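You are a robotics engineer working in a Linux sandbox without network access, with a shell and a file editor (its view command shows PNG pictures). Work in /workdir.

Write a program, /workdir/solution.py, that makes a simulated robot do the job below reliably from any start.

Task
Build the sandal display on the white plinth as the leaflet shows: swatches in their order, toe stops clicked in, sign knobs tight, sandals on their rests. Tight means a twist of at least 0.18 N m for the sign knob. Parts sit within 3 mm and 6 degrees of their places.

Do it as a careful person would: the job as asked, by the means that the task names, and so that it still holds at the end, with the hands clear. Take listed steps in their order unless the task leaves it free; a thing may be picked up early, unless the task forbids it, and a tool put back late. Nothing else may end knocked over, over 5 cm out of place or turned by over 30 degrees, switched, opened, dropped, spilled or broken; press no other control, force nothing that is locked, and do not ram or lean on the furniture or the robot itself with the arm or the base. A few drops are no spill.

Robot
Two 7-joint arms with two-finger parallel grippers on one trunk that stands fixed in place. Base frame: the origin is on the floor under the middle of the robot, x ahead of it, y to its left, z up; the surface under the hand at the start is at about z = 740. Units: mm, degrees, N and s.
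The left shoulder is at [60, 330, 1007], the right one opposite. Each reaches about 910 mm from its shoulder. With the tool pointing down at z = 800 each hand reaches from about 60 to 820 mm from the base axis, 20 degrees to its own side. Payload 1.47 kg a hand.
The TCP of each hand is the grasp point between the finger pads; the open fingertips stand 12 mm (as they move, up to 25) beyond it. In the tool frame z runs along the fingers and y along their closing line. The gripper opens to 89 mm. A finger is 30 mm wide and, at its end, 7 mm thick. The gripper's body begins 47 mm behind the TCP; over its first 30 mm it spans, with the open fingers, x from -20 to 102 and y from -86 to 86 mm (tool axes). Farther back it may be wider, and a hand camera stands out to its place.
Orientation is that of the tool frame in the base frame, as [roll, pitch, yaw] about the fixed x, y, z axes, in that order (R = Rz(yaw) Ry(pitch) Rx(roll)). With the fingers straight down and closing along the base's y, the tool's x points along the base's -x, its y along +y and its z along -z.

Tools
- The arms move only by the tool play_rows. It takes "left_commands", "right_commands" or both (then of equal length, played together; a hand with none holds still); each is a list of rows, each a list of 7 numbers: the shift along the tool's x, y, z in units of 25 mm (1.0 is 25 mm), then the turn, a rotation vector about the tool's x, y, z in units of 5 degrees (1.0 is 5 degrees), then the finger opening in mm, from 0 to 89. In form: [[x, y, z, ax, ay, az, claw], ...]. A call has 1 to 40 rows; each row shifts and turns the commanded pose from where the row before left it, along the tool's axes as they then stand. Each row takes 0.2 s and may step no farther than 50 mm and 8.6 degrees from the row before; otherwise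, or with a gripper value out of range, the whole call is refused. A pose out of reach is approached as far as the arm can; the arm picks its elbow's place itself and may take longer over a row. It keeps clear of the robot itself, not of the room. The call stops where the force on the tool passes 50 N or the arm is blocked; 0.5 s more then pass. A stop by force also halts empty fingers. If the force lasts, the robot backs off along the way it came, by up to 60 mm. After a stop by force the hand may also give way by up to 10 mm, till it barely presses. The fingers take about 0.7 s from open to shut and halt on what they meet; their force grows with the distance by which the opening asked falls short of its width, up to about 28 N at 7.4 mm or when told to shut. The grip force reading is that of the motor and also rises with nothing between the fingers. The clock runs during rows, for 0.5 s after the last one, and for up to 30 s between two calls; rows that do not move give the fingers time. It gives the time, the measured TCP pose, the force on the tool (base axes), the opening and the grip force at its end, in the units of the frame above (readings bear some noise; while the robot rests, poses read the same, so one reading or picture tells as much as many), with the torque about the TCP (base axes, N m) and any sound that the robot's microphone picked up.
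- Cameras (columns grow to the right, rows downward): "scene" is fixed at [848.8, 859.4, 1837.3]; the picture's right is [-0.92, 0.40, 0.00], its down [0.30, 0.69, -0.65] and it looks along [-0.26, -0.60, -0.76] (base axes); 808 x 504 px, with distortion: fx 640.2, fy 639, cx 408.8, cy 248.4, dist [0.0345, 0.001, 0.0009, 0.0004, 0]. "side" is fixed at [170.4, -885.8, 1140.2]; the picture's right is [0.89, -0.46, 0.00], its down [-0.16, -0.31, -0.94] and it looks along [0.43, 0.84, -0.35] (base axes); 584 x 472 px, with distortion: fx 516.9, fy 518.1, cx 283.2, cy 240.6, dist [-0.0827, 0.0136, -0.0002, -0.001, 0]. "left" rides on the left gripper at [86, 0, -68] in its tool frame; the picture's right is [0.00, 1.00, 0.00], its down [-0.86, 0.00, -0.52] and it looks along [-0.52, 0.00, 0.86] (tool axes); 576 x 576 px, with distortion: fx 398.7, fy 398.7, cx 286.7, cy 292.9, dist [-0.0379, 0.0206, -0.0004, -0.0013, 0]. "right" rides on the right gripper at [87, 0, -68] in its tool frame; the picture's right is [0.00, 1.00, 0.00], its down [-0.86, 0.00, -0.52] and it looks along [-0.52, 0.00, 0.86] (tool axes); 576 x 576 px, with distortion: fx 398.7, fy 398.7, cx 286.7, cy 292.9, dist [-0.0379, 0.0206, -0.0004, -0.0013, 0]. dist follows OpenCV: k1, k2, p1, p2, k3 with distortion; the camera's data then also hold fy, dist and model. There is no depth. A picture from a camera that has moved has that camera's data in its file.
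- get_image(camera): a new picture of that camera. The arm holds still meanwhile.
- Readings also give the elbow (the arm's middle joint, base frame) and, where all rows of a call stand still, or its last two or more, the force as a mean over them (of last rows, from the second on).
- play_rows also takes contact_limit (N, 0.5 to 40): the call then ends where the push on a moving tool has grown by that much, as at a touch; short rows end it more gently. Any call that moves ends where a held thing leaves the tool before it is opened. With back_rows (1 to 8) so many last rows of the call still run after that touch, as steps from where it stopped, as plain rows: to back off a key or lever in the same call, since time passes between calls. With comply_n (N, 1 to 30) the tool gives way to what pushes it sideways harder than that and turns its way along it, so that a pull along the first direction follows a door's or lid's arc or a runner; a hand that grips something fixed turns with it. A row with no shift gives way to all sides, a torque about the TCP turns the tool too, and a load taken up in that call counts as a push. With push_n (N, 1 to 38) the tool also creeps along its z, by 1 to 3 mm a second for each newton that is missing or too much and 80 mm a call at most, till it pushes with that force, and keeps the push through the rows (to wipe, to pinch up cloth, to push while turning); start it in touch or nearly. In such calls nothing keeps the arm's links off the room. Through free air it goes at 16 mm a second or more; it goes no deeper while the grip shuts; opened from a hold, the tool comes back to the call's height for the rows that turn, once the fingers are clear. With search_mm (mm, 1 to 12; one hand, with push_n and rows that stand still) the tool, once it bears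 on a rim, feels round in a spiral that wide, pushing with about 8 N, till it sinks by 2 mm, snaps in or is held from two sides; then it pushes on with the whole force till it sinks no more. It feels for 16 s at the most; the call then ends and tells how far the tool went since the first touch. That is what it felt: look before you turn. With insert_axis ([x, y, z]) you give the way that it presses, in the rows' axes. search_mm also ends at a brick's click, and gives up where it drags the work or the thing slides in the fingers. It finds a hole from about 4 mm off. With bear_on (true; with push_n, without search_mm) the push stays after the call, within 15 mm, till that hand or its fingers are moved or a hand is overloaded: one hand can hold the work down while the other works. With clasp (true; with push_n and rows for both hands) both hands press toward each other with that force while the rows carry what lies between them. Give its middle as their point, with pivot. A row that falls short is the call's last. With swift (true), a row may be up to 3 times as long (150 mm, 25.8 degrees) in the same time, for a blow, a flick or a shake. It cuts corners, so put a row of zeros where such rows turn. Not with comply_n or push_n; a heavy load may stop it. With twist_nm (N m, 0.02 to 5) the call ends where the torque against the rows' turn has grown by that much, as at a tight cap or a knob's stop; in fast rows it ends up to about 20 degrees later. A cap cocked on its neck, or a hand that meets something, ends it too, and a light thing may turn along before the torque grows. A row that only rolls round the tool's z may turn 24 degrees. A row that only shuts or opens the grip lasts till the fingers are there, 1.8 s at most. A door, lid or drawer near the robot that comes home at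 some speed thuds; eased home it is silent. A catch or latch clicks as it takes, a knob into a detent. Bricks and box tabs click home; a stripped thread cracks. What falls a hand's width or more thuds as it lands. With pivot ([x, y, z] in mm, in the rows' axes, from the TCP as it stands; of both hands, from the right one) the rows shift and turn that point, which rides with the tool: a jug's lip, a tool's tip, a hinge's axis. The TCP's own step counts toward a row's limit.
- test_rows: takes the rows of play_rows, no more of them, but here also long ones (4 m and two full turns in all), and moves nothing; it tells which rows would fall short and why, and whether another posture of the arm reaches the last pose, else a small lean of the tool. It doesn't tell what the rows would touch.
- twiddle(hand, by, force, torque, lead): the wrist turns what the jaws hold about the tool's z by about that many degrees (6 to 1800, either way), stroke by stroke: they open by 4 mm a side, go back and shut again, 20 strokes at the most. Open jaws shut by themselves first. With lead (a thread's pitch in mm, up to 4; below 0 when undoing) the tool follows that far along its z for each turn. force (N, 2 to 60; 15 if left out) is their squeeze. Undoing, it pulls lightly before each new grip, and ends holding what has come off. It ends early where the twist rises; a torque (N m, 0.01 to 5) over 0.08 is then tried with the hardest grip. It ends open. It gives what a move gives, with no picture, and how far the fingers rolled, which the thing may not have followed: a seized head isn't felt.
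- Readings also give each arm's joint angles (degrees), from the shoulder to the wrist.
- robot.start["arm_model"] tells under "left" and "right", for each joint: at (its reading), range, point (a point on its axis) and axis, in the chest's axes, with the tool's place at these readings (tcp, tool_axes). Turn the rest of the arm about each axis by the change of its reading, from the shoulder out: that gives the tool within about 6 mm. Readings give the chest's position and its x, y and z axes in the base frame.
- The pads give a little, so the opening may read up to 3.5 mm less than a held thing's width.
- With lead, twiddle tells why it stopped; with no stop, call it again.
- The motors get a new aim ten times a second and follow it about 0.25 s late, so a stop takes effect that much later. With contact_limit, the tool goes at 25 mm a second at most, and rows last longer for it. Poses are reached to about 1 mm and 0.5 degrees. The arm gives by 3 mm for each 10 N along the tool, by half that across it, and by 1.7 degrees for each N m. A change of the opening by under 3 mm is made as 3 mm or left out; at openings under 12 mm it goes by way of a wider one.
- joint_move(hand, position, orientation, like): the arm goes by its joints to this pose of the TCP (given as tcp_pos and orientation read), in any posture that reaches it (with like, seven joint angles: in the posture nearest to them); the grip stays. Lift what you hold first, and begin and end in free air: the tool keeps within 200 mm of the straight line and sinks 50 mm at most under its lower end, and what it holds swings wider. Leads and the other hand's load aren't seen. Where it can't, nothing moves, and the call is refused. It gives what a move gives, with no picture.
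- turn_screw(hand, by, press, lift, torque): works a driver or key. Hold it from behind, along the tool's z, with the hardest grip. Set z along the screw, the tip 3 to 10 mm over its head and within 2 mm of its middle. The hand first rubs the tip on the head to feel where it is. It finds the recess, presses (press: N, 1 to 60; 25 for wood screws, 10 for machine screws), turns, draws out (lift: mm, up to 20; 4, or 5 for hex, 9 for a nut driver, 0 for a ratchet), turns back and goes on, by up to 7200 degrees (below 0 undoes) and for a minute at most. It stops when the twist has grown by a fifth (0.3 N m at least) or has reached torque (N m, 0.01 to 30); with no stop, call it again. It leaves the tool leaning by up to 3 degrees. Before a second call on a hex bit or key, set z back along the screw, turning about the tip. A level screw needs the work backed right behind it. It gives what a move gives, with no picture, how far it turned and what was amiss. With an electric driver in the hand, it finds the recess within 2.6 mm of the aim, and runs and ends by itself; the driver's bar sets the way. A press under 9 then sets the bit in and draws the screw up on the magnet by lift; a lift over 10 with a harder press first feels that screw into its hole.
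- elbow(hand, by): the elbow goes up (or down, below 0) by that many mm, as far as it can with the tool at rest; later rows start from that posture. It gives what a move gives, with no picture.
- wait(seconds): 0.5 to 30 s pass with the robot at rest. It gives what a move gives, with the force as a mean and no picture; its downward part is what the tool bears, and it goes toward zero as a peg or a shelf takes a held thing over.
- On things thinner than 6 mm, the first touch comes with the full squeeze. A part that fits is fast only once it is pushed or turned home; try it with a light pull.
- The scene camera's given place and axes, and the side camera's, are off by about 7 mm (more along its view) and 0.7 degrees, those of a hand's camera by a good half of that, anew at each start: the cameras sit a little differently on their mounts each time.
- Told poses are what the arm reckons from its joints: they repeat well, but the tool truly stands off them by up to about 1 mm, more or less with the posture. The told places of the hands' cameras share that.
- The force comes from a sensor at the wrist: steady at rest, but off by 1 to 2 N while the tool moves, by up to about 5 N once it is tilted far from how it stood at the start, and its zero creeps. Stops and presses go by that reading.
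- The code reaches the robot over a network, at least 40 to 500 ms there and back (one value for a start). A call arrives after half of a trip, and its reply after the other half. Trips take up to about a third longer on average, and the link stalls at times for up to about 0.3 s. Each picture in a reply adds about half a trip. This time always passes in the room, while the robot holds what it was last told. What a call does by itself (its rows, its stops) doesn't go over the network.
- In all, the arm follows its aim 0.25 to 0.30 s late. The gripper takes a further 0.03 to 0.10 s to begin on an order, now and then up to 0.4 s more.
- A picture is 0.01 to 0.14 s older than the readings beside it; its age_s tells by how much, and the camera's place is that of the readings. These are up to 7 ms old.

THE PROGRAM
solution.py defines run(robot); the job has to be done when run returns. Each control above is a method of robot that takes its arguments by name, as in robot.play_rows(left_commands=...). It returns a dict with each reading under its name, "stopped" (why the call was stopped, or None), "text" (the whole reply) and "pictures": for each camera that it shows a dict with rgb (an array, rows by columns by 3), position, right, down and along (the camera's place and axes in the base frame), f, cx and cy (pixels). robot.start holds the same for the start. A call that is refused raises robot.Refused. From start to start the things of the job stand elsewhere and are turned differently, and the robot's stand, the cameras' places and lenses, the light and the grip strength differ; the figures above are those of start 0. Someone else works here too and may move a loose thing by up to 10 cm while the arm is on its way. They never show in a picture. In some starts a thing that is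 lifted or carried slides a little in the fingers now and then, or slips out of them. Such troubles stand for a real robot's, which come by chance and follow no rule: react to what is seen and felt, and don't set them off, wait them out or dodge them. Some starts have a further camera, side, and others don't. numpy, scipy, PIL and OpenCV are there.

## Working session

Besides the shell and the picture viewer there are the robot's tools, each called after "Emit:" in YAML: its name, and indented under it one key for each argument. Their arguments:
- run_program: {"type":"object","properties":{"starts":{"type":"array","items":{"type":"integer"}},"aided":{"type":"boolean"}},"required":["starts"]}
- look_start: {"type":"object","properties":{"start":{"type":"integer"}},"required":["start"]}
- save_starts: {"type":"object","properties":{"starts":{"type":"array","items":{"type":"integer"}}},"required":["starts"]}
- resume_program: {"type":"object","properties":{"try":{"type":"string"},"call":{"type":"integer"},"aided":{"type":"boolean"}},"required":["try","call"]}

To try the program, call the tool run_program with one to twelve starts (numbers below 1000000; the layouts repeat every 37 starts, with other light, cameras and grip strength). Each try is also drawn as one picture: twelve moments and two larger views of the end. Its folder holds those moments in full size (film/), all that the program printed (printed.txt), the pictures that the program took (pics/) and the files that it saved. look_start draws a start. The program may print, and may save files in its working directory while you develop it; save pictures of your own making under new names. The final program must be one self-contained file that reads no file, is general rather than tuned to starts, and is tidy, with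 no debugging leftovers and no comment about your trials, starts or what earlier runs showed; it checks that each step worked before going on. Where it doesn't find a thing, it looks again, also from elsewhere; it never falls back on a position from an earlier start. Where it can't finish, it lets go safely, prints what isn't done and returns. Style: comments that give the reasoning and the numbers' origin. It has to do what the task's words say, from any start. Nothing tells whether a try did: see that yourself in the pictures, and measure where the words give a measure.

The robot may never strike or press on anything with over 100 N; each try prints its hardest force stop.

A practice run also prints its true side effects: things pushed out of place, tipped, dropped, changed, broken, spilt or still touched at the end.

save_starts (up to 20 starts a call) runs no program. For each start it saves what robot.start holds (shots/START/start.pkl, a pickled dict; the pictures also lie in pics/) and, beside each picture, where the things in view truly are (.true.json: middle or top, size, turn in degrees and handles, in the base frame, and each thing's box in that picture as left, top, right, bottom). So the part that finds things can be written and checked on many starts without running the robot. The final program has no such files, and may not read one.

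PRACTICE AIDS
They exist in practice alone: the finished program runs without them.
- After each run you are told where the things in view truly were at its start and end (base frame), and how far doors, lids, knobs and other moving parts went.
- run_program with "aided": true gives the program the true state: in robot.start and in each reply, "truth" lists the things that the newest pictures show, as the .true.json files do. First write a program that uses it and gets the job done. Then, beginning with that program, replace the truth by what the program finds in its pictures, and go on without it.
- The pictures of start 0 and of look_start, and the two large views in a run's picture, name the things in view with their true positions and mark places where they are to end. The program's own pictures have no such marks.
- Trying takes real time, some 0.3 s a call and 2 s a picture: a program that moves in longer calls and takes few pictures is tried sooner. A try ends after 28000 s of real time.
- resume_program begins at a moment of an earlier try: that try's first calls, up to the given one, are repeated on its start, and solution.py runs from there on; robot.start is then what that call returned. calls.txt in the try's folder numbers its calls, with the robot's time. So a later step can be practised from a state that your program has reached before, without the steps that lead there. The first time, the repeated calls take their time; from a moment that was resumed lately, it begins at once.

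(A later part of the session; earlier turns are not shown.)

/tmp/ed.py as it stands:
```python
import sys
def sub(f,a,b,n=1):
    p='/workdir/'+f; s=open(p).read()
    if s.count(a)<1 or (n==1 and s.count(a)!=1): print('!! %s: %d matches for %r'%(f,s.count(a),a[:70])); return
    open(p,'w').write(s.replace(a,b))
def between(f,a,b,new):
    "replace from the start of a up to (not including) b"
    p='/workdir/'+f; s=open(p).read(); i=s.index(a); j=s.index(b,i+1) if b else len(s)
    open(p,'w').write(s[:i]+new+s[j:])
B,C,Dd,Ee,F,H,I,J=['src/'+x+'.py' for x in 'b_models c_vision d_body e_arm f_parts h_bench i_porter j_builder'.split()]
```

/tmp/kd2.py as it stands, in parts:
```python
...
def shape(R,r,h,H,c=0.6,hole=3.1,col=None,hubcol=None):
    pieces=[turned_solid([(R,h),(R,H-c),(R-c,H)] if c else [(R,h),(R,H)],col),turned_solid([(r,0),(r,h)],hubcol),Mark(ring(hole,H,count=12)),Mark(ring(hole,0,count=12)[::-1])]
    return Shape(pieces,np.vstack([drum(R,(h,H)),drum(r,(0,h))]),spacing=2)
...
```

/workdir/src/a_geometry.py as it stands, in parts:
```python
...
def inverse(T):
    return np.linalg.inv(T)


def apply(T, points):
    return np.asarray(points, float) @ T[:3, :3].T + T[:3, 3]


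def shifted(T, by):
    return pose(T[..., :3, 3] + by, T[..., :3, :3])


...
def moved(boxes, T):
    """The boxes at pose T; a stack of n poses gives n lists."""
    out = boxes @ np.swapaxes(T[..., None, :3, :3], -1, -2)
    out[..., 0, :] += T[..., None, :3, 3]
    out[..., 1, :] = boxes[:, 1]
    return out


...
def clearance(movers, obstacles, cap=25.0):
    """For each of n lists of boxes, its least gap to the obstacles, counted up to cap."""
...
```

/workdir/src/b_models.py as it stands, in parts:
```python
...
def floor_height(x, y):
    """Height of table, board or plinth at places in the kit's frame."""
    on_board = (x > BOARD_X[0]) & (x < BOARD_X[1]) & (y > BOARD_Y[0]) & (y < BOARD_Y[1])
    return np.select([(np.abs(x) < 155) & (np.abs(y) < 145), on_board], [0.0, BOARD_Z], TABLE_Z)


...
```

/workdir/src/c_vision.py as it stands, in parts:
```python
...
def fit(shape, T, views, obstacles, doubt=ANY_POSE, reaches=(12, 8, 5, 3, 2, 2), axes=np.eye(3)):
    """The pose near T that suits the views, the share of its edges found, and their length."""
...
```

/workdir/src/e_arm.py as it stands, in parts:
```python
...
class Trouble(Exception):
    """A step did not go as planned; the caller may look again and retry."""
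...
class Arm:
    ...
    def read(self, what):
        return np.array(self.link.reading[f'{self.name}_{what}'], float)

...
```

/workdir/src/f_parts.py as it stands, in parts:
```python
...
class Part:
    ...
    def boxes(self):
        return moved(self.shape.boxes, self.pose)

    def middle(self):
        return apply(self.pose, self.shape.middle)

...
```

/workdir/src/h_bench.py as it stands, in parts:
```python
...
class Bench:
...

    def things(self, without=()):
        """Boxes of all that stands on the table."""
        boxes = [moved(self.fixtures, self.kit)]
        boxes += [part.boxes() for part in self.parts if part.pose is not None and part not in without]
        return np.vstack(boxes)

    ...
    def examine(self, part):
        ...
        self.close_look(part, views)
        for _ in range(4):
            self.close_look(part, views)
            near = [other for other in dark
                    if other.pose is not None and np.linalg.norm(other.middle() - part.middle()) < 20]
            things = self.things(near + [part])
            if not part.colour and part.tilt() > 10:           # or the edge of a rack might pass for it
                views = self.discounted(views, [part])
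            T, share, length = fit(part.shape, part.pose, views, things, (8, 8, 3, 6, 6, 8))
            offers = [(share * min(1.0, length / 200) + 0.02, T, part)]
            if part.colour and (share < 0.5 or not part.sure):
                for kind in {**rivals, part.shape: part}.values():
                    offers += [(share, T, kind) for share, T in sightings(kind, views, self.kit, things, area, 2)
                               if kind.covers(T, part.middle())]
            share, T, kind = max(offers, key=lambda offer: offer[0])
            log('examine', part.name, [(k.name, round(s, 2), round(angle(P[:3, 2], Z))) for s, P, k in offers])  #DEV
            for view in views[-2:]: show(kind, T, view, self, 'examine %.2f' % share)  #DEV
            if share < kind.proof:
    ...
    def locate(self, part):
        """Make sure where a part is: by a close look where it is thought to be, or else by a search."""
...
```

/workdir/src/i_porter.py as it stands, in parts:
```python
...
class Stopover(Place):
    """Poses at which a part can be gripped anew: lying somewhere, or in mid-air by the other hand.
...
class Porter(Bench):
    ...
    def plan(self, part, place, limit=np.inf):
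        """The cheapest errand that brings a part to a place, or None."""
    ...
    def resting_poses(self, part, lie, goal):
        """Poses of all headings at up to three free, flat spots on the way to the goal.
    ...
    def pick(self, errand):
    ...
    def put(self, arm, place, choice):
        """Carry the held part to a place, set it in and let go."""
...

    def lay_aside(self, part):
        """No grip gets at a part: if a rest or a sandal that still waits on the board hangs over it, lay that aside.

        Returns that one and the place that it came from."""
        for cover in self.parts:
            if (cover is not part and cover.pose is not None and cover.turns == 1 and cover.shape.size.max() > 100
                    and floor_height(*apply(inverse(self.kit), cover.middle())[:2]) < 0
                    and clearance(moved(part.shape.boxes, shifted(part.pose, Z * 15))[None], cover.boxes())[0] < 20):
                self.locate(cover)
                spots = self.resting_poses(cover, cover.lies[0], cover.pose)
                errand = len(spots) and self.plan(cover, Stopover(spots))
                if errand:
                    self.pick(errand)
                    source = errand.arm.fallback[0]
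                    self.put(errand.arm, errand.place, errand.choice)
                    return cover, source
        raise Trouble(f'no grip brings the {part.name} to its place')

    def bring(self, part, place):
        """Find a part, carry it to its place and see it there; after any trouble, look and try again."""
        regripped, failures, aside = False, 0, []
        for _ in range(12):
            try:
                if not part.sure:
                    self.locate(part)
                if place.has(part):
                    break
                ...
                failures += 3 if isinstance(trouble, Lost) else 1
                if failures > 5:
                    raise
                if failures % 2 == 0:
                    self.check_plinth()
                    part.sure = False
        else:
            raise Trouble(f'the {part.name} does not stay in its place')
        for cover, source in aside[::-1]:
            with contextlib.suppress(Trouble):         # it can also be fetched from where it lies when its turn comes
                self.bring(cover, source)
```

```bash
cd /workdir && cat > /tmp/e.py <<'E'
exec(open('/tmp/ed.py').read())
sub(H,"""            T, share, length = fit(part.shape, part.pose, views, things, (8, 8, 3, 6, 6, 8))
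""","""            # A wide reach finds a part that has shifted, but may be drawn to the wrong edges of one that has not.
            T, share, length = max((fit(part.shape, part.pose, views, things, (8, 8, 3, 6, 6, 8), (*wide, 5, 3, 2, 2))
                                    for wide in ((), (12, 8))), key=lambda result: result[1])
""")
sub(H,"""    def things(self, without=()):
""","""    def over_plinth(self, points):
        return floor_height(*apply(inverse(self.kit), points).T[:2]) == 0

    def things(self, without=()):
""")
between(I,"    def lay_aside(self, part):","    def bring(self, part, place):",'''    def lay_aside(self, part):
        """No grip gets at a part: if a rest or a sandal that still waits on the board hangs over it, lay that aside.

        Returns that one and the place that it came from."""
        for cover in self.parts:
            if (cover is not part and cover.pose is not None and cover.turns == 1 and cover.shape.size.max() > 100
                    and not self.over_plinth(cover.middle())
                    and clearance(moved(part.shape.boxes, shifted(part.pose, Z * 15))[None], cover.boxes())[0] < 20):
                if not cover.sure:
                    self.locate(cover)
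                spots = self.resting_poses(cover, cover.lies[0], cover.pose)
                in_the_way = 30 * self.over_plinth(spots[:, :3, 3])[:, None]
                errand = len(spots) and self.plan(cover, Stopover(spots, in_the_way))
                if errand:
                    self.pick(errand)
                    source = errand.arm.fallback[0]
                    self.put(errand.arm, errand.place, errand.choice)
                    return cover, source
        raise Trouble(f'no grip brings the {part.name} to its place')

''')
sub(I,"""        for cover, source in aside[::-1]:
            with contextlib.suppress(Trouble):         # it can also be fetched from where it lies when its turn comes
                self.bring(cover, source)
""","""        # What was laid aside is fetched from there when its turn comes; only the plinth has to be kept clear.
        for cover, source in aside[::-1]:
            if cover.pose is not None and self.over_plinth(cover.middle()):
                with contextlib.suppress(Trouble):
                    self.bring(cover, source)
""")
E
python /tmp/e.py; grep -n "^def apply" -A6 src/a_geometry.py; ./mk.sh dev all 045_start353 4; cat mk.sh; cat dev/full.py
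```

```text
52:def apply(T, points):
53-    return np.asarray(points, float) @ T[:3, :3].T + T[:3, 3]
54-
55-
56-def shifted(T, by):
57-    return pose(T[..., :3, 3] + by, T[..., :3, :3])
58-
resume at call 190
3210 solution.py
#!/bin/bash
# mk.sh            final build (no #DEV lines)
# mk.sh dev [last [run-folder step]]   development build
cd /workdir
if [ "$1" = dev ]; then
  cat src/[0a-y]_*.py dev/full.py > solution.py
  [ -n "$2" ] && [ "$2" != all ] && echo "LAST = $2" >> solution.py
  [ -n "$3" ] && python - "$3" "$4" <<'PY'
import pickle,sys,zlib,base64
D=pickle.load(open('runs/%s/data.pkl'%sys.argv[1],'rb')); k=int(sys.argv[2]); s=D['states'][k]
open('solution.py','a').write('RESUME = %r\n'%base64.b64encode(zlib.compress(pickle.dumps((k,s,D['start'])))).decode())
print('resume at call',s['call'])
PY
else
  cat src/[0a-z]_*.py | grep -v '#DEV$' > solution.py
fi
python -m py_compile solution.py && wc -l solution.py


# ---- development harness ----
import pickle, io, time, base64, traceback, zlib
np.set_printoptions(suppress=True, precision=1, linewidth=250, legacy='1.25')
DEV = dict(calls=0, t=0, views=[], shows=[], truth={}, states={}, builder=None, moves=[])
LOGF = open('log.txt', 'w')
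def log(*a):
    print('%4d %4.0f' % (DEV['calls'], DEV['t']), *[round(float(x), 2) if isinstance(x, (float, np.floating)) else x for x in a], file=LOGF, flush=True)
class Counting:
    def __init__(self, robot): self.r, self.start, self.Refused = robot, robot.start, robot.Refused
    def __getattr__(self, name):
        def call(**k):
            DEV['calls'] += 1
            reply = getattr(self.r, name)(**k)
            DEV['t'] = reply.get('t', DEV['t'])
            if name == 'test_rows' and 'fall short' in reply['text']: log('    test_rows:', reply['text'][:150].replace('\n', ' ').replace('hand would fall short',''))
            return reply
        return call
def trace(name, arguments, reply):
    extra = [x for x in reply['text'].split('\n') if x and not x.startswith(('t:', 'left_', 'right_', 'chest', 'stops so far', 'stopped', 'hardest')) and 'joints allow' not in x]
    stopped = reply.get('stopped')
    if stopped and 'changed by as much' in stopped: stopped = None
    if name != 'get_image' and (stopped or extra): log('    >', name, (stopped or '')[:200], [x[:160] for x in extra])
    if name in ('play_rows', 'elbow', 'joint_move'): DEV['moves'].append((DEV['calls'], name, arguments, {k: v for k, v in reply.items() if k.endswith(('angles', 'elbow', 'tcp_pos', 'orientation', 'stopped'))}))
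    if reply.get('truth') is not None and name == 'get_image': DEV['truth'] = reply['truth']
def keep(view, arm, bench):
    DEV['views'].append(dict(call=DEV['calls'], hand=arm.name, told=view.told, told_tool=view.told_tool, opening=view.opening, focal=view.focal, centre=view.centre, dist=view.dist, others=view.others, truth=DEV['truth']))
def show(part, T, view, bench, text):
    m = Match(part.shape, T, view, (), 2); size = 260
    uv = view.project(apply(T, part.shape.vertices)); uv = np.clip(uv, -50, 626); c = (uv.min(0) + uv.max(0)) / 2; r = min(np.ptp(uv, axis=0).max() / 2 + 35, 320); s = size / (2 * r)
    M = np.array([[s, 0, size / 2 - s * c[0]], [0, s, size / 2 - s * c[1]]])
    im = cv2.warpAffine(((view.rgb / 255.) ** 0.7 * 255).astype(np.uint8), M, (size, size), flags=cv2.INTER_CUBIC)
    for p, st, o in zip(m.pixels, m.strength, m.offset):
        q = M[:, :2] @ p + M[:, 2]; good = st * np.exp(-.5 * (o / 1.2) ** 2) > 0.35
        cv2.circle(im, (int(q[0] * 8), int(q[1] * 8)), 7, (0, 255, 0) if good else (255, 0, 255), -1, cv2.LINE_AA, 3)
    for k, t in enumerate(('%d %s' % (DEV['calls'], part.name), text)): cv2.putText(im, t, (3, 13 + 14 * k), 0, 0.45, (255, 255, 0), 1)
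    DEV['shows'].append((DEV['calls'], part.name, text, cv2.imencode('.jpg', im[..., ::-1])[1].tobytes()))
def truth_error(part, T=None):
    T = part.pose if T is None else T
    if T is None or not DEV['truth']: return ''
    key = part.name.split()[-1]; c = corners(part.shape.boxes).reshape(-1, 3); p = apply(T, (c.min(0) + c.max(0)) / 2)
    near = [t for t in DEV['truth'] if key in t['name']]
    if not near: return ''
    t = min(near, key=lambda t: np.linalg.norm(p - t['centre']))
    return '{err %s tilt %.0f/%.0f yaw %.0f/%.0f}' % (p - t['centre'], angle(T[:3, 2], Z), t['tilt'], yaw_of(T), t['yaw'])
def state_of(b):
    return dict(kit=b.kit, leaflet=b.leaflet, unseen=b.unseen, order=b.order, seats=[dict(a.seat.__dict__) for a in b.arms], openings=[a.opening for a in b.arms],
                parts={p.name: {k: v for k, v in p.__dict__.items() if k in ('pose', 'sure', 'lost_at', 'play', 'seats')} for p in b.parts}, call=DEV['calls'])
RESUME = None
LAST = None
def run(robot):
    t0 = time.process_time(); first = 0; state = None
    if RESUME:
        first, state, start = pickle.loads(zlib.decompress(base64.b64decode(RESUME))); DEV['calls'] = state['call']
        for k, v in start.items(): robot.start.setdefault(k, v)
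    DEV['start'] = {k: v for k, v in robot.start.items() if k not in ('pictures', 'truth', 'text')}
    b = DEV['builder'] = Builder(Counting(robot)); steps = b.steps(); result = 'DONE'
    if state:
        b.kit, b.leaflet, b.unseen, b.order = state['kit'], state['leaflet'], state['unseen'], state['order']
        for a, s, o in zip(b.arms, state['seats'], state['openings']): a.seat.__dict__.update(s); a.opening = o
        for p in b.parts: p.__dict__.update(state['parts'][p.name])
    try:
        for k, (words, work) in list(enumerate(steps))[first:LAST]:
            DEV['states'][k] = pickle.loads(pickle.dumps(state_of(b))); log('=====', k, words)
            work()
        DEV['states'][k + 1] = state_of(b)
        if LAST is None: b.clear_hands()
    except Exception as e:
        result = 'FAILED at %d %s: %r' % (k, words, e); log(traceback.format_exc())
    DEV['final'] = state_of(b); DEV.pop('builder')
    pickle.dump(DEV, open('data.pkl', 'wb'))
    print(result, 'cpu %.0f t %.0f calls %d' % (time.process_time() - t0, DEV['t'], DEV['calls']))
# practice drops: DROPS maps a part's name to the number of carried rows after which the fingers open
DROPS = {}
_play = Arm.play
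def dropping_play(arm, rows, **options):
    name = arm.part.name if arm.part else None
    if name in DROPS and not options and np.abs(np.array(rows)[:, :6]).sum() > 0:
        if DROPS[name] < len(rows):
            k = DROPS.pop(name); wide = min(arm.span + 22, 89)
            rows = rows[:k] + [[*r[:6], wide] for r in rows[k:k + 2]] + [[0] * 6 + [wide]] * 2 + [[0] * 7] * 3
            reply = _play(arm, rows); log('DROPPED', name, apply(inverse(DEV['builder'].kit), apply(arm.tool() @ arm.held, arm.part.shape.middle)))
            return dict(reply, stopped='the held thing left the tool')
        DROPS[name] -= len(rows)
    return _play(arm, rows, **options)
Arm.play = dropping_play
# practice errors: CORRUPT maps a part's name to how the belief about its hold is falsified after the pick
CORRUPT = {}
_pick = Porter.pick
def corrupt_pick(self, errand):
    _pick(self, errand); arm = errand.arm
    if errand.part.name in CORRUPT:
        sunk, swivel, cant = CORRUPT.pop(errand.part.name); tool = arm.tool(); a = tool[:3, 1]
        arm.held = inverse(tool) @ shifted(turned(tool @ arm.held, spin(a * swivel + np.cross(a, Z) * cant), apply(tool, Z * 12)), Z * sunk); log('CORRUPTED')
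Porter.pick = corrupt_pick
```

Emit:
resume_program:
  try: "045_start353"
  call: 190
  aided: true

```text
start 353: the program ran to its end; ended at 1877 s after 951 calls; force stops 0; side effects: none; picture: runs/046_start353/film.png
truly, at the start (base frame, mm): yellow leather swatch middle [730.0, -68.0, 761.0], turned -163.0 degrees; black leather swatch middle [703.0, -413.0, 761.0], turned 90.0 degrees; green leather swatch middle [676.0, -301.0, 761.0], turned 157.0 degrees; red leather swatch middle [681.0, -493.0, 761.0], turned 149.0 degrees; blue leather swatch middle [739.0, -507.0, 756.0], turned -158.0 degrees; ticket holder middle [399.0, -526.0, 752.0], turned -170.0 degrees; display ticket middle [403.0, 352.0, 773.0], turned -90.0 degrees; short post middle [565.0, 355.0, 787.0], turned 90.0 degrees; shoe rest middle [514.0, 270.0, 781.0], turned -180.0 degrees; sign pole middle [620.0, 355.0, 853.0], turned 90.0 degrees; chalk two-strap sandal middle [532.0, 169.0, 774.0], turned 172.0 degrees; long post middle [565.0, -465.0, 802.0], turned 90.0 degrees; shoe rest middle [514.0, -380.0, 781.0], turned -180.0 degrees; sign pole middle [620.0, -465.0, 853.0], turned 90.0 degrees; chalk two-strap sandal middle [515.0, -275.0, 774.0], turned -180.0 degrees; display sign middle [703.0, 250.0, 777.0], turned -90.0 degrees
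truly, at the end (base frame, mm): yellow leather swatch middle [420.0, 67.0, 769.0], turned -162.0 degrees; black leather swatch middle [467.0, 67.0, 769.0], turned 51.0 degrees; green leather swatch middle [512.0, 67.0, 769.0], turned 154.0 degrees; red leather swatch middle [558.0, 68.0, 769.0], turned 142.0 degrees; blue leather swatch middle [604.0, 67.0, 769.0], turned -140.0 degrees; ticket holder middle [413.0, -169.0, 770.0], turned -90.0 degrees; display ticket middle [414.0, -169.0, 793.0], turned -90.0 degrees; short post middle [544.0, -5.0, 802.0], turned 90.0 degrees; shoe rest middle [522.0, -5.0, 839.0], turned 180.0 degrees; sign pole middle [684.0, 63.0, 868.0], turned 88.0 degrees; chalk two-strap sandal middle [539.0, -4.0, 872.0], turned 179.0 degrees; long post middle [544.0, -105.0, 817.0], turned 90.0 degrees; shoe rest middle [521.0, -106.0, 869.0], turned 180.0 degrees; sign pole middle [685.0, -173.0, 867.0], turned 88.0 degrees; chalk two-strap sandal middle [537.0, -108.0, 902.0], turned 180.0 degrees; display sign middle [684.0, -55.0, 928.0], turned -90.0 degrees
The left sign knob is tight, at 0.25 N m after 6.1 turns.
The right sign knob is tight, at 0.29 N m after 6.3 turns.
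DONE cpu 103 t 1877 calls 1141
```

```bash
cd /workdir && ls runs | tail -4 && grep -n "TROUBLE\|=====\|plan right shoe rest\|located right shoe rest\|miss right shoe rest" runs/046_start353/log.txt | cut -c1-190 | head -60
```

```text
045_start351
045_start352
045_start353
046_start353
1: 190    0 ===== 4 swatch 4 of 5
10: 227  380 plan right shoe rest right 2.8 grip 54 [ 7.   0.  38.4] 0 open 70.0 headings 1 91 way True
31: 263  460 ===== 5 swatch 5 of 5
46: 289  495 ===== 6 ticket holder
75: 341  579 ===== 7 ticket
93: 375  624 ===== 8 left post
104: 396  656 ===== 9 right post
115: 417  686 ===== 10 left shoe rest
126: 436  712 ===== 11 right shoe rest
129: 443  722 located right shoe rest (array([ 150. , -300.7,    6.2]), 1.9, 89.9, '{err [0.5 0.5 0.8] tilt 2/2 yaw 90/-90}')
130: 443  722 miss right shoe rest 319.9 -98.8 90.0 {err [0.5 0.5 0.8] tilt 2/2 yaw 90/-90}
131: 444  722 plan right shoe rest right 2.3 grip 54 [ 7.   0.  38.4] 0 open 70.0 headings 88 0 way True
153: 494  821 miss right shoe rest 2.0 -0.3 0.4 {err [ 1.  -0.5  0.4] tilt 5/5 yaw 0/-180}
154: 494  821 ===== 12 left toe stop
173: 545  903 ===== 13 right toe stop
197: 610  989 miss right shoe rest 2.2 -0.4 0.8 {err [ 0.8 -0.6  0.3] tilt 5/5 yaw 0/-180}
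198: 610  989 ===== 14 left sign pole
210: 639 1031 ===== 15 right sign pole
224: 685 1102 ===== 16 sign
238: 710 1142 ===== 17 left sign knob
293: 921 1487 ===== 18 right sign knob
325:1067 1768 ===== 19 left sandal
342:1102 1819 ===== 20 right sandal
359:1136 1869 ===== 21 seeing that no jolt has tipped the ticket
```

View /workdir/runs/046_start353/film.png

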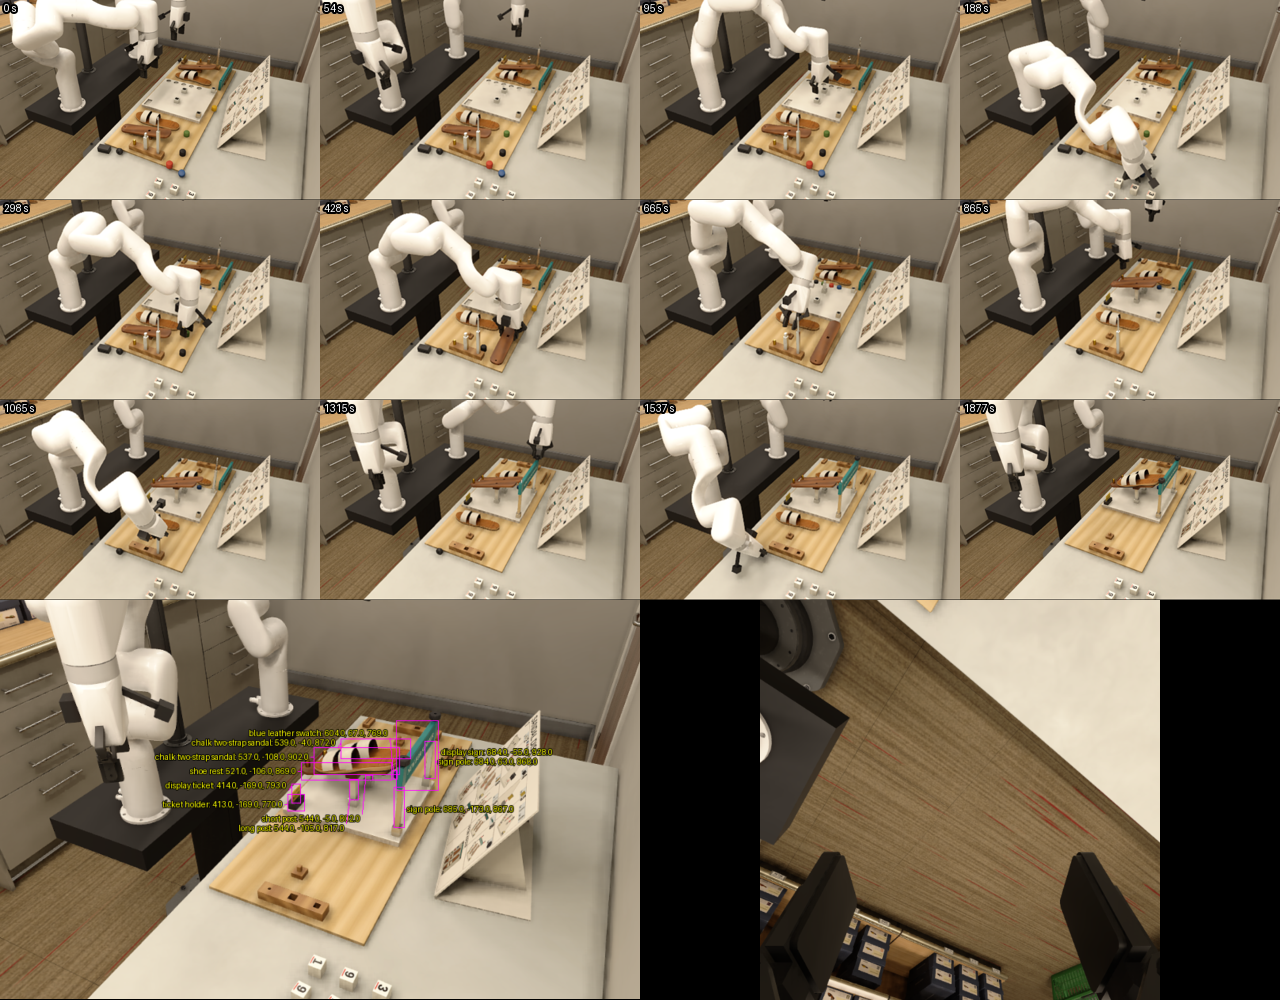

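```bash
cd /workdir && sed -n '126,153p;325,372p' runs/046_start353/log.txt | cut -c1-210
```

```text
 436  712 ===== 11 right shoe rest
 443  722 examine right shoe rest [('right shoe rest', 0.63, 3), ('right shoe rest', 0.67, 2), ('right shoe rest', 0.43, 19), ('right shoe rest', 0.4, 18)]
 443  722 doubles [442. 309.]
 443  722 located right shoe rest (array([ 150. , -300.7,    6.2]), 1.9, 89.9, '{err [0.5 0.5 0.8] tilt 2/2 yaw 90/-90}')
 443  722 miss right shoe rest 319.9 -98.8 90.0 {err [0.5 0.5 0.8] tilt 2/2 yaw 90/-90}
 444  722 plan right shoe rest right 2.3 grip 54 [ 7.   0.  38.4] 0 open 70.0 headings 88 0 way True
 447  727 confirm right shoe rest 0.73 1265.46 [ 0.  -0.4 -0.1] [-0.1  0.   0.1]
 450  732 gripped right shoe rest 53.9 54 {err [0.6 0.1 0.7] tilt 2/2 yaw 90/-90}
 451  734   load 0.8
 454  738 in hand right shoe rest 0.24 0.48 1002 sunk -1.5 -1.2 {err [-0.4  1.1  1.3] tilt 0/1 yaw -0/180} {err [0.9 0.5 2.8] tilt 1/1 yaw -1/180}
 461  748 inspect right shoe rest 0.72 0.75 {err [-0.9  1.   1.2] tilt 0/1 yaw -0/180} {err [ 0.9 -0.3  1.1] tilt 0/1 yaw -0/180}
 465  754   touch 18.2 of 18 [ 0.1  0.6 18.2] [-0.3 -0.1  0.4]
 466  756   give 18.4 [ 1.1  0.9 18.4]
 467  772     > play_rows  ['the right tool went since the first touch: [0.8, 0.5, 0.0]']
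 467  772   search 18.4 [ 2.   1.2 18.4]
 467  772   seated 18.4 [ 2.   1.2 18.4] [-0.8  0.   7.5]
 469  774 in hand right shoe rest 0.48 0.62 998 sunk -1.7 -0.9 {err [0.  1.2 0.3] tilt 0/0 yaw 0/180} {err [1.3 0.6 2. ] tilt 1/0 yaw -0/180}
 476  783 inspect right shoe rest 0.78 0.78 {err [-0.2  0.7  0.5] tilt 0/0 yaw 0/180} {err [ 1.5 -0.5  0.4] tilt 0/0 yaw -0/180}
 483  792   touch 18.3 of 18 [ 0.6  0.1 18.3] [-0.2  0.2  0.4]
 484  794   give 18.0 [ 1.   0.6 18. ]
 485  811     > play_rows  ['the right tool went since the first touch: [1.4, 0.0, -0.1]']
 485  811   search 18.3 [ 2.4  0.6 18.3]
 485  811   seated 18.3 [ 2.4  0.6 18.3] [-1.   0.1  8. ]
 487  812 in hand right shoe rest 0.48 0.6 1001 sunk -1.6 -0.9 {err [-0.1  1.4 -0. ] tilt 0/1 yaw 0/-180} {err [1.2 0.9 1.5] tilt 1/1 yaw -0/-180}
 490  816   touch 11.8 of 18 [-0.2 -0.1 11.8] [ 0.   0.2 -0.4]
 491  818   seated 0.5 [0.2 1.2 0.5] [-0.4  0.   0.2]
 494  821 confirm right shoe rest 0.75 1169.3 [-2.  -0.5 -0.5] [-0.   0.3  0. ]
 494  821 miss right shoe rest 2.0 -0.3 0.4 {err [ 1.  -0.5  0.4] tilt 5/5 yaw 0/-180}
1067 1768 ===== 19 left sandal
1076 1780 examine left sandal [('left sandal', 0.74, 1), ('left sandal', 0.72, 1)]
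1076 1780 located left sandal (array([-12.7, 222.8,  13.3]), 1.3, -7.3, '{err [-0.1  0.  -0.1] tilt 1/0 yaw -7/172}')
1076 1780 miss left sandal 199.8 -98.0 17.6 {err [-0.1  0.  -0.1] tilt 1/0 yaw -7/172}
1077 1780 plan left sandal left 2.4 grip 51 [33.   2.5 29.6] 0 open 67.0 headings -13 5 way True
1081 1786 confirm left sandal 0.62 1479.15 [-0.2  0.1  0.2] [ 0.3  0.2 -0.1]
1083 1791 gripped left sandal 49.9 51 {err [-0.1 -0.   0.1] tilt 1/0 yaw -7/172}
1084 1792   load 1.4
1087 1796 in hand left sandal 0.09 0.16 780 sunk 4.1 -3.7 {err [ 0.4 -0.7  0. ] tilt 15/16 yaw -0/179} {err [ 0.1 -0.6 -4.2] tilt 12/16 yaw -0/179}
1087 1796 confirm left shoe rest 0.0 0.0 [0. 0. 0.] [0. 0. 0.]
1091 1802   touch -0.0 of 0.0 [ 0.3 -0.7 -0. ] [0.7 0.1 0.7]
1091 1802   seated -0.0 [ 0.3 -0.7 -0. ] [0.7 0.1 0.7]
1094 1804 confirm left sandal 0.62 1523.69 [ 1.1  0.5 -0.1] [-0.   0.7 -0.2]
1094 1804 miss left sandal 1.6 -0.0 0.7 {err [ 0.6 -0.3  0.1] tilt 15/15 yaw -0/179}
1102 1819 sight left shoe rest 0.61 [ 0.5 -0.1  0. ] [ 0.4 -0.2  0.2] {err [1.4 0.1 0.6] tilt 5/5 yaw 0/180} [array([ 0.2,  0.5, -0.9]), array([ 0.2, -0.5, -0.8])]
1102 1819 sight left sandal 0.61 [ 0.1 -0.2 -0.3] [ 0.1 -0.3  0.1] {err [ 0.6 -0.5 -0.2] tilt 15/15 yaw -0/179} [array([ 0.2,  0.5, -0.9]), array([ 0.2, -0.5, -0.8])]
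1102 1819 miss left sandal 1.4 -0.4 0.7 {err [ 0.6 -0.5 -0.2] tilt 15/15 yaw -0/179}
1102 1819 ===== 20 right sandal
1110 1830 examine right sandal [('right sandal', 0.73, 1), ('right sandal', 0.71, 1), ('right sandal', 0.15, 3)]
1110 1830 located right sandal (array([ -29.6, -220.4,   12.9]), 0.8, -0.3, '{err [ 0.4 -0.8 -0.6] tilt 1/0 yaw -0/-180}')
1110 1830 miss right sandal 213.6 -128.3 15.7 {err [ 0.4 -0.8 -0.6] tilt 1/0 yaw -0/-180}
1111 1830 plan right sandal right 2.3 grip 51 [33.  -2.5 29.6] 0 open 67.0 headings 3 -1 way True
1115 1837 confirm right sandal 0.64 1503.14 [-0.5  0.4  0.3] [0.3 0.5 0. ]
1117 1842 gripped right sandal 49.9 51 {err [ 0.1 -0.5 -0.3] tilt 1/0 yaw -0/-180}
1118 1843   load 1.0
1121 1847 in hand right sandal 0.21 0.38 819 sunk 7.0 -4.5 {err [ 0.7  1.6 -1. ] tilt 16/16 yaw -0/180} {err [ 0.6  1.  -8.1] tilt 11/16 yaw -1/180}
1121 1847 confirm right shoe rest 0.0 0.0 [0. 0. 0.] [0. 0. 0.]
1126 1853   touch -0.6 of 0.0 [ 0.7 -0.5 -0.6] [1.  1.  0.3]
1126 1853   seated -0.6 [ 0.7 -0.5 -0.6] [1.  1.  0.3]
1129 1856 confirm right sandal 0.66 1491.86 [ 0.5 -1.8 -0.1] [-0.2  0.7 -0.6]
1129 1856 miss right sandal 1.8 -0.0 1.0 {err [ 0.8  0.4 -0.1] tilt 15/15 yaw -1/180}
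1136 1869 sight right shoe rest 0.61 [ 0.6 -0.8  0.2] [-0.4  0.1 -0.4] {err [ 1.4 -0.1  0.5] tilt 5/5 yaw -0/180} [array([ 0.2,  0.5, -0.9]), array([ 0.1, -0.5, -0.9])]
1136 1869 sight right sandal 0.66 [ 0.5  0.  -0.3] [-0.2 -0.4  0. ] {err [ 1.2  0.5 -0.5] tilt 15/15 yaw -0/180} [array([ 0.2,  0.5, -0.9]), array([ 0.1, -0.5, -0.9])]
1136 1869 miss right sandal 1.4 -0.6 0.3 {err [ 1.2  0.5 -0.5] tilt 15/15 yaw -0/180}
1136 1869 ===== 21 seeing that no jolt has tipped the ticket
1136 1869 miss ticket 0.3 -0.0 0.1 {err [-1.2 -0.5 -0.5] tilt 0/1 yaw 1/-90}
1139 1873 confirm ticket holder 0.43 457.71 [ 0.3 -0.9 -0. ] [ 0.   0.  -0.1]
1139 1873 ticket lean 1.92 0.55 {err [-0.5 -1.  -0.5] tilt 2/1 yaw 0/-90}
```

```bash
cd /workdir && ./mk.sh && python dev/unused.py; grep -c DEV solution.py; awk 'length>120' solution.py | wc -l; grep -n "open(\|pickle\|truth\|\blog(\|show(" solution.py; cp solution.py /tmp/final_v3.py; python -m pyflakes solution.py 2>&1 | head
```

```text
3075 solution.py
unused arg prefer tools
unused arg facing tools
unused arg side_on tools
unused arg edge_on tools
0
0
545:    """The kit's colours lie well apart in u = log(r/g) and w = log(g/b), whatever the exposure.
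548:    r, g, b = np.moveaxis(np.log(rgb + 6), 2, 0)
718:            total += np.log(rgb[..., 0] / rgb[..., 2]) * shown
1619:        blue = np.log(view.picture()[..., 2] + 20)
2087:    seen, known = (np.log(rgb + 6) - np.log(rgb + 6).mean(0) for rgb in (
python3.13: No module named pyflakes
```

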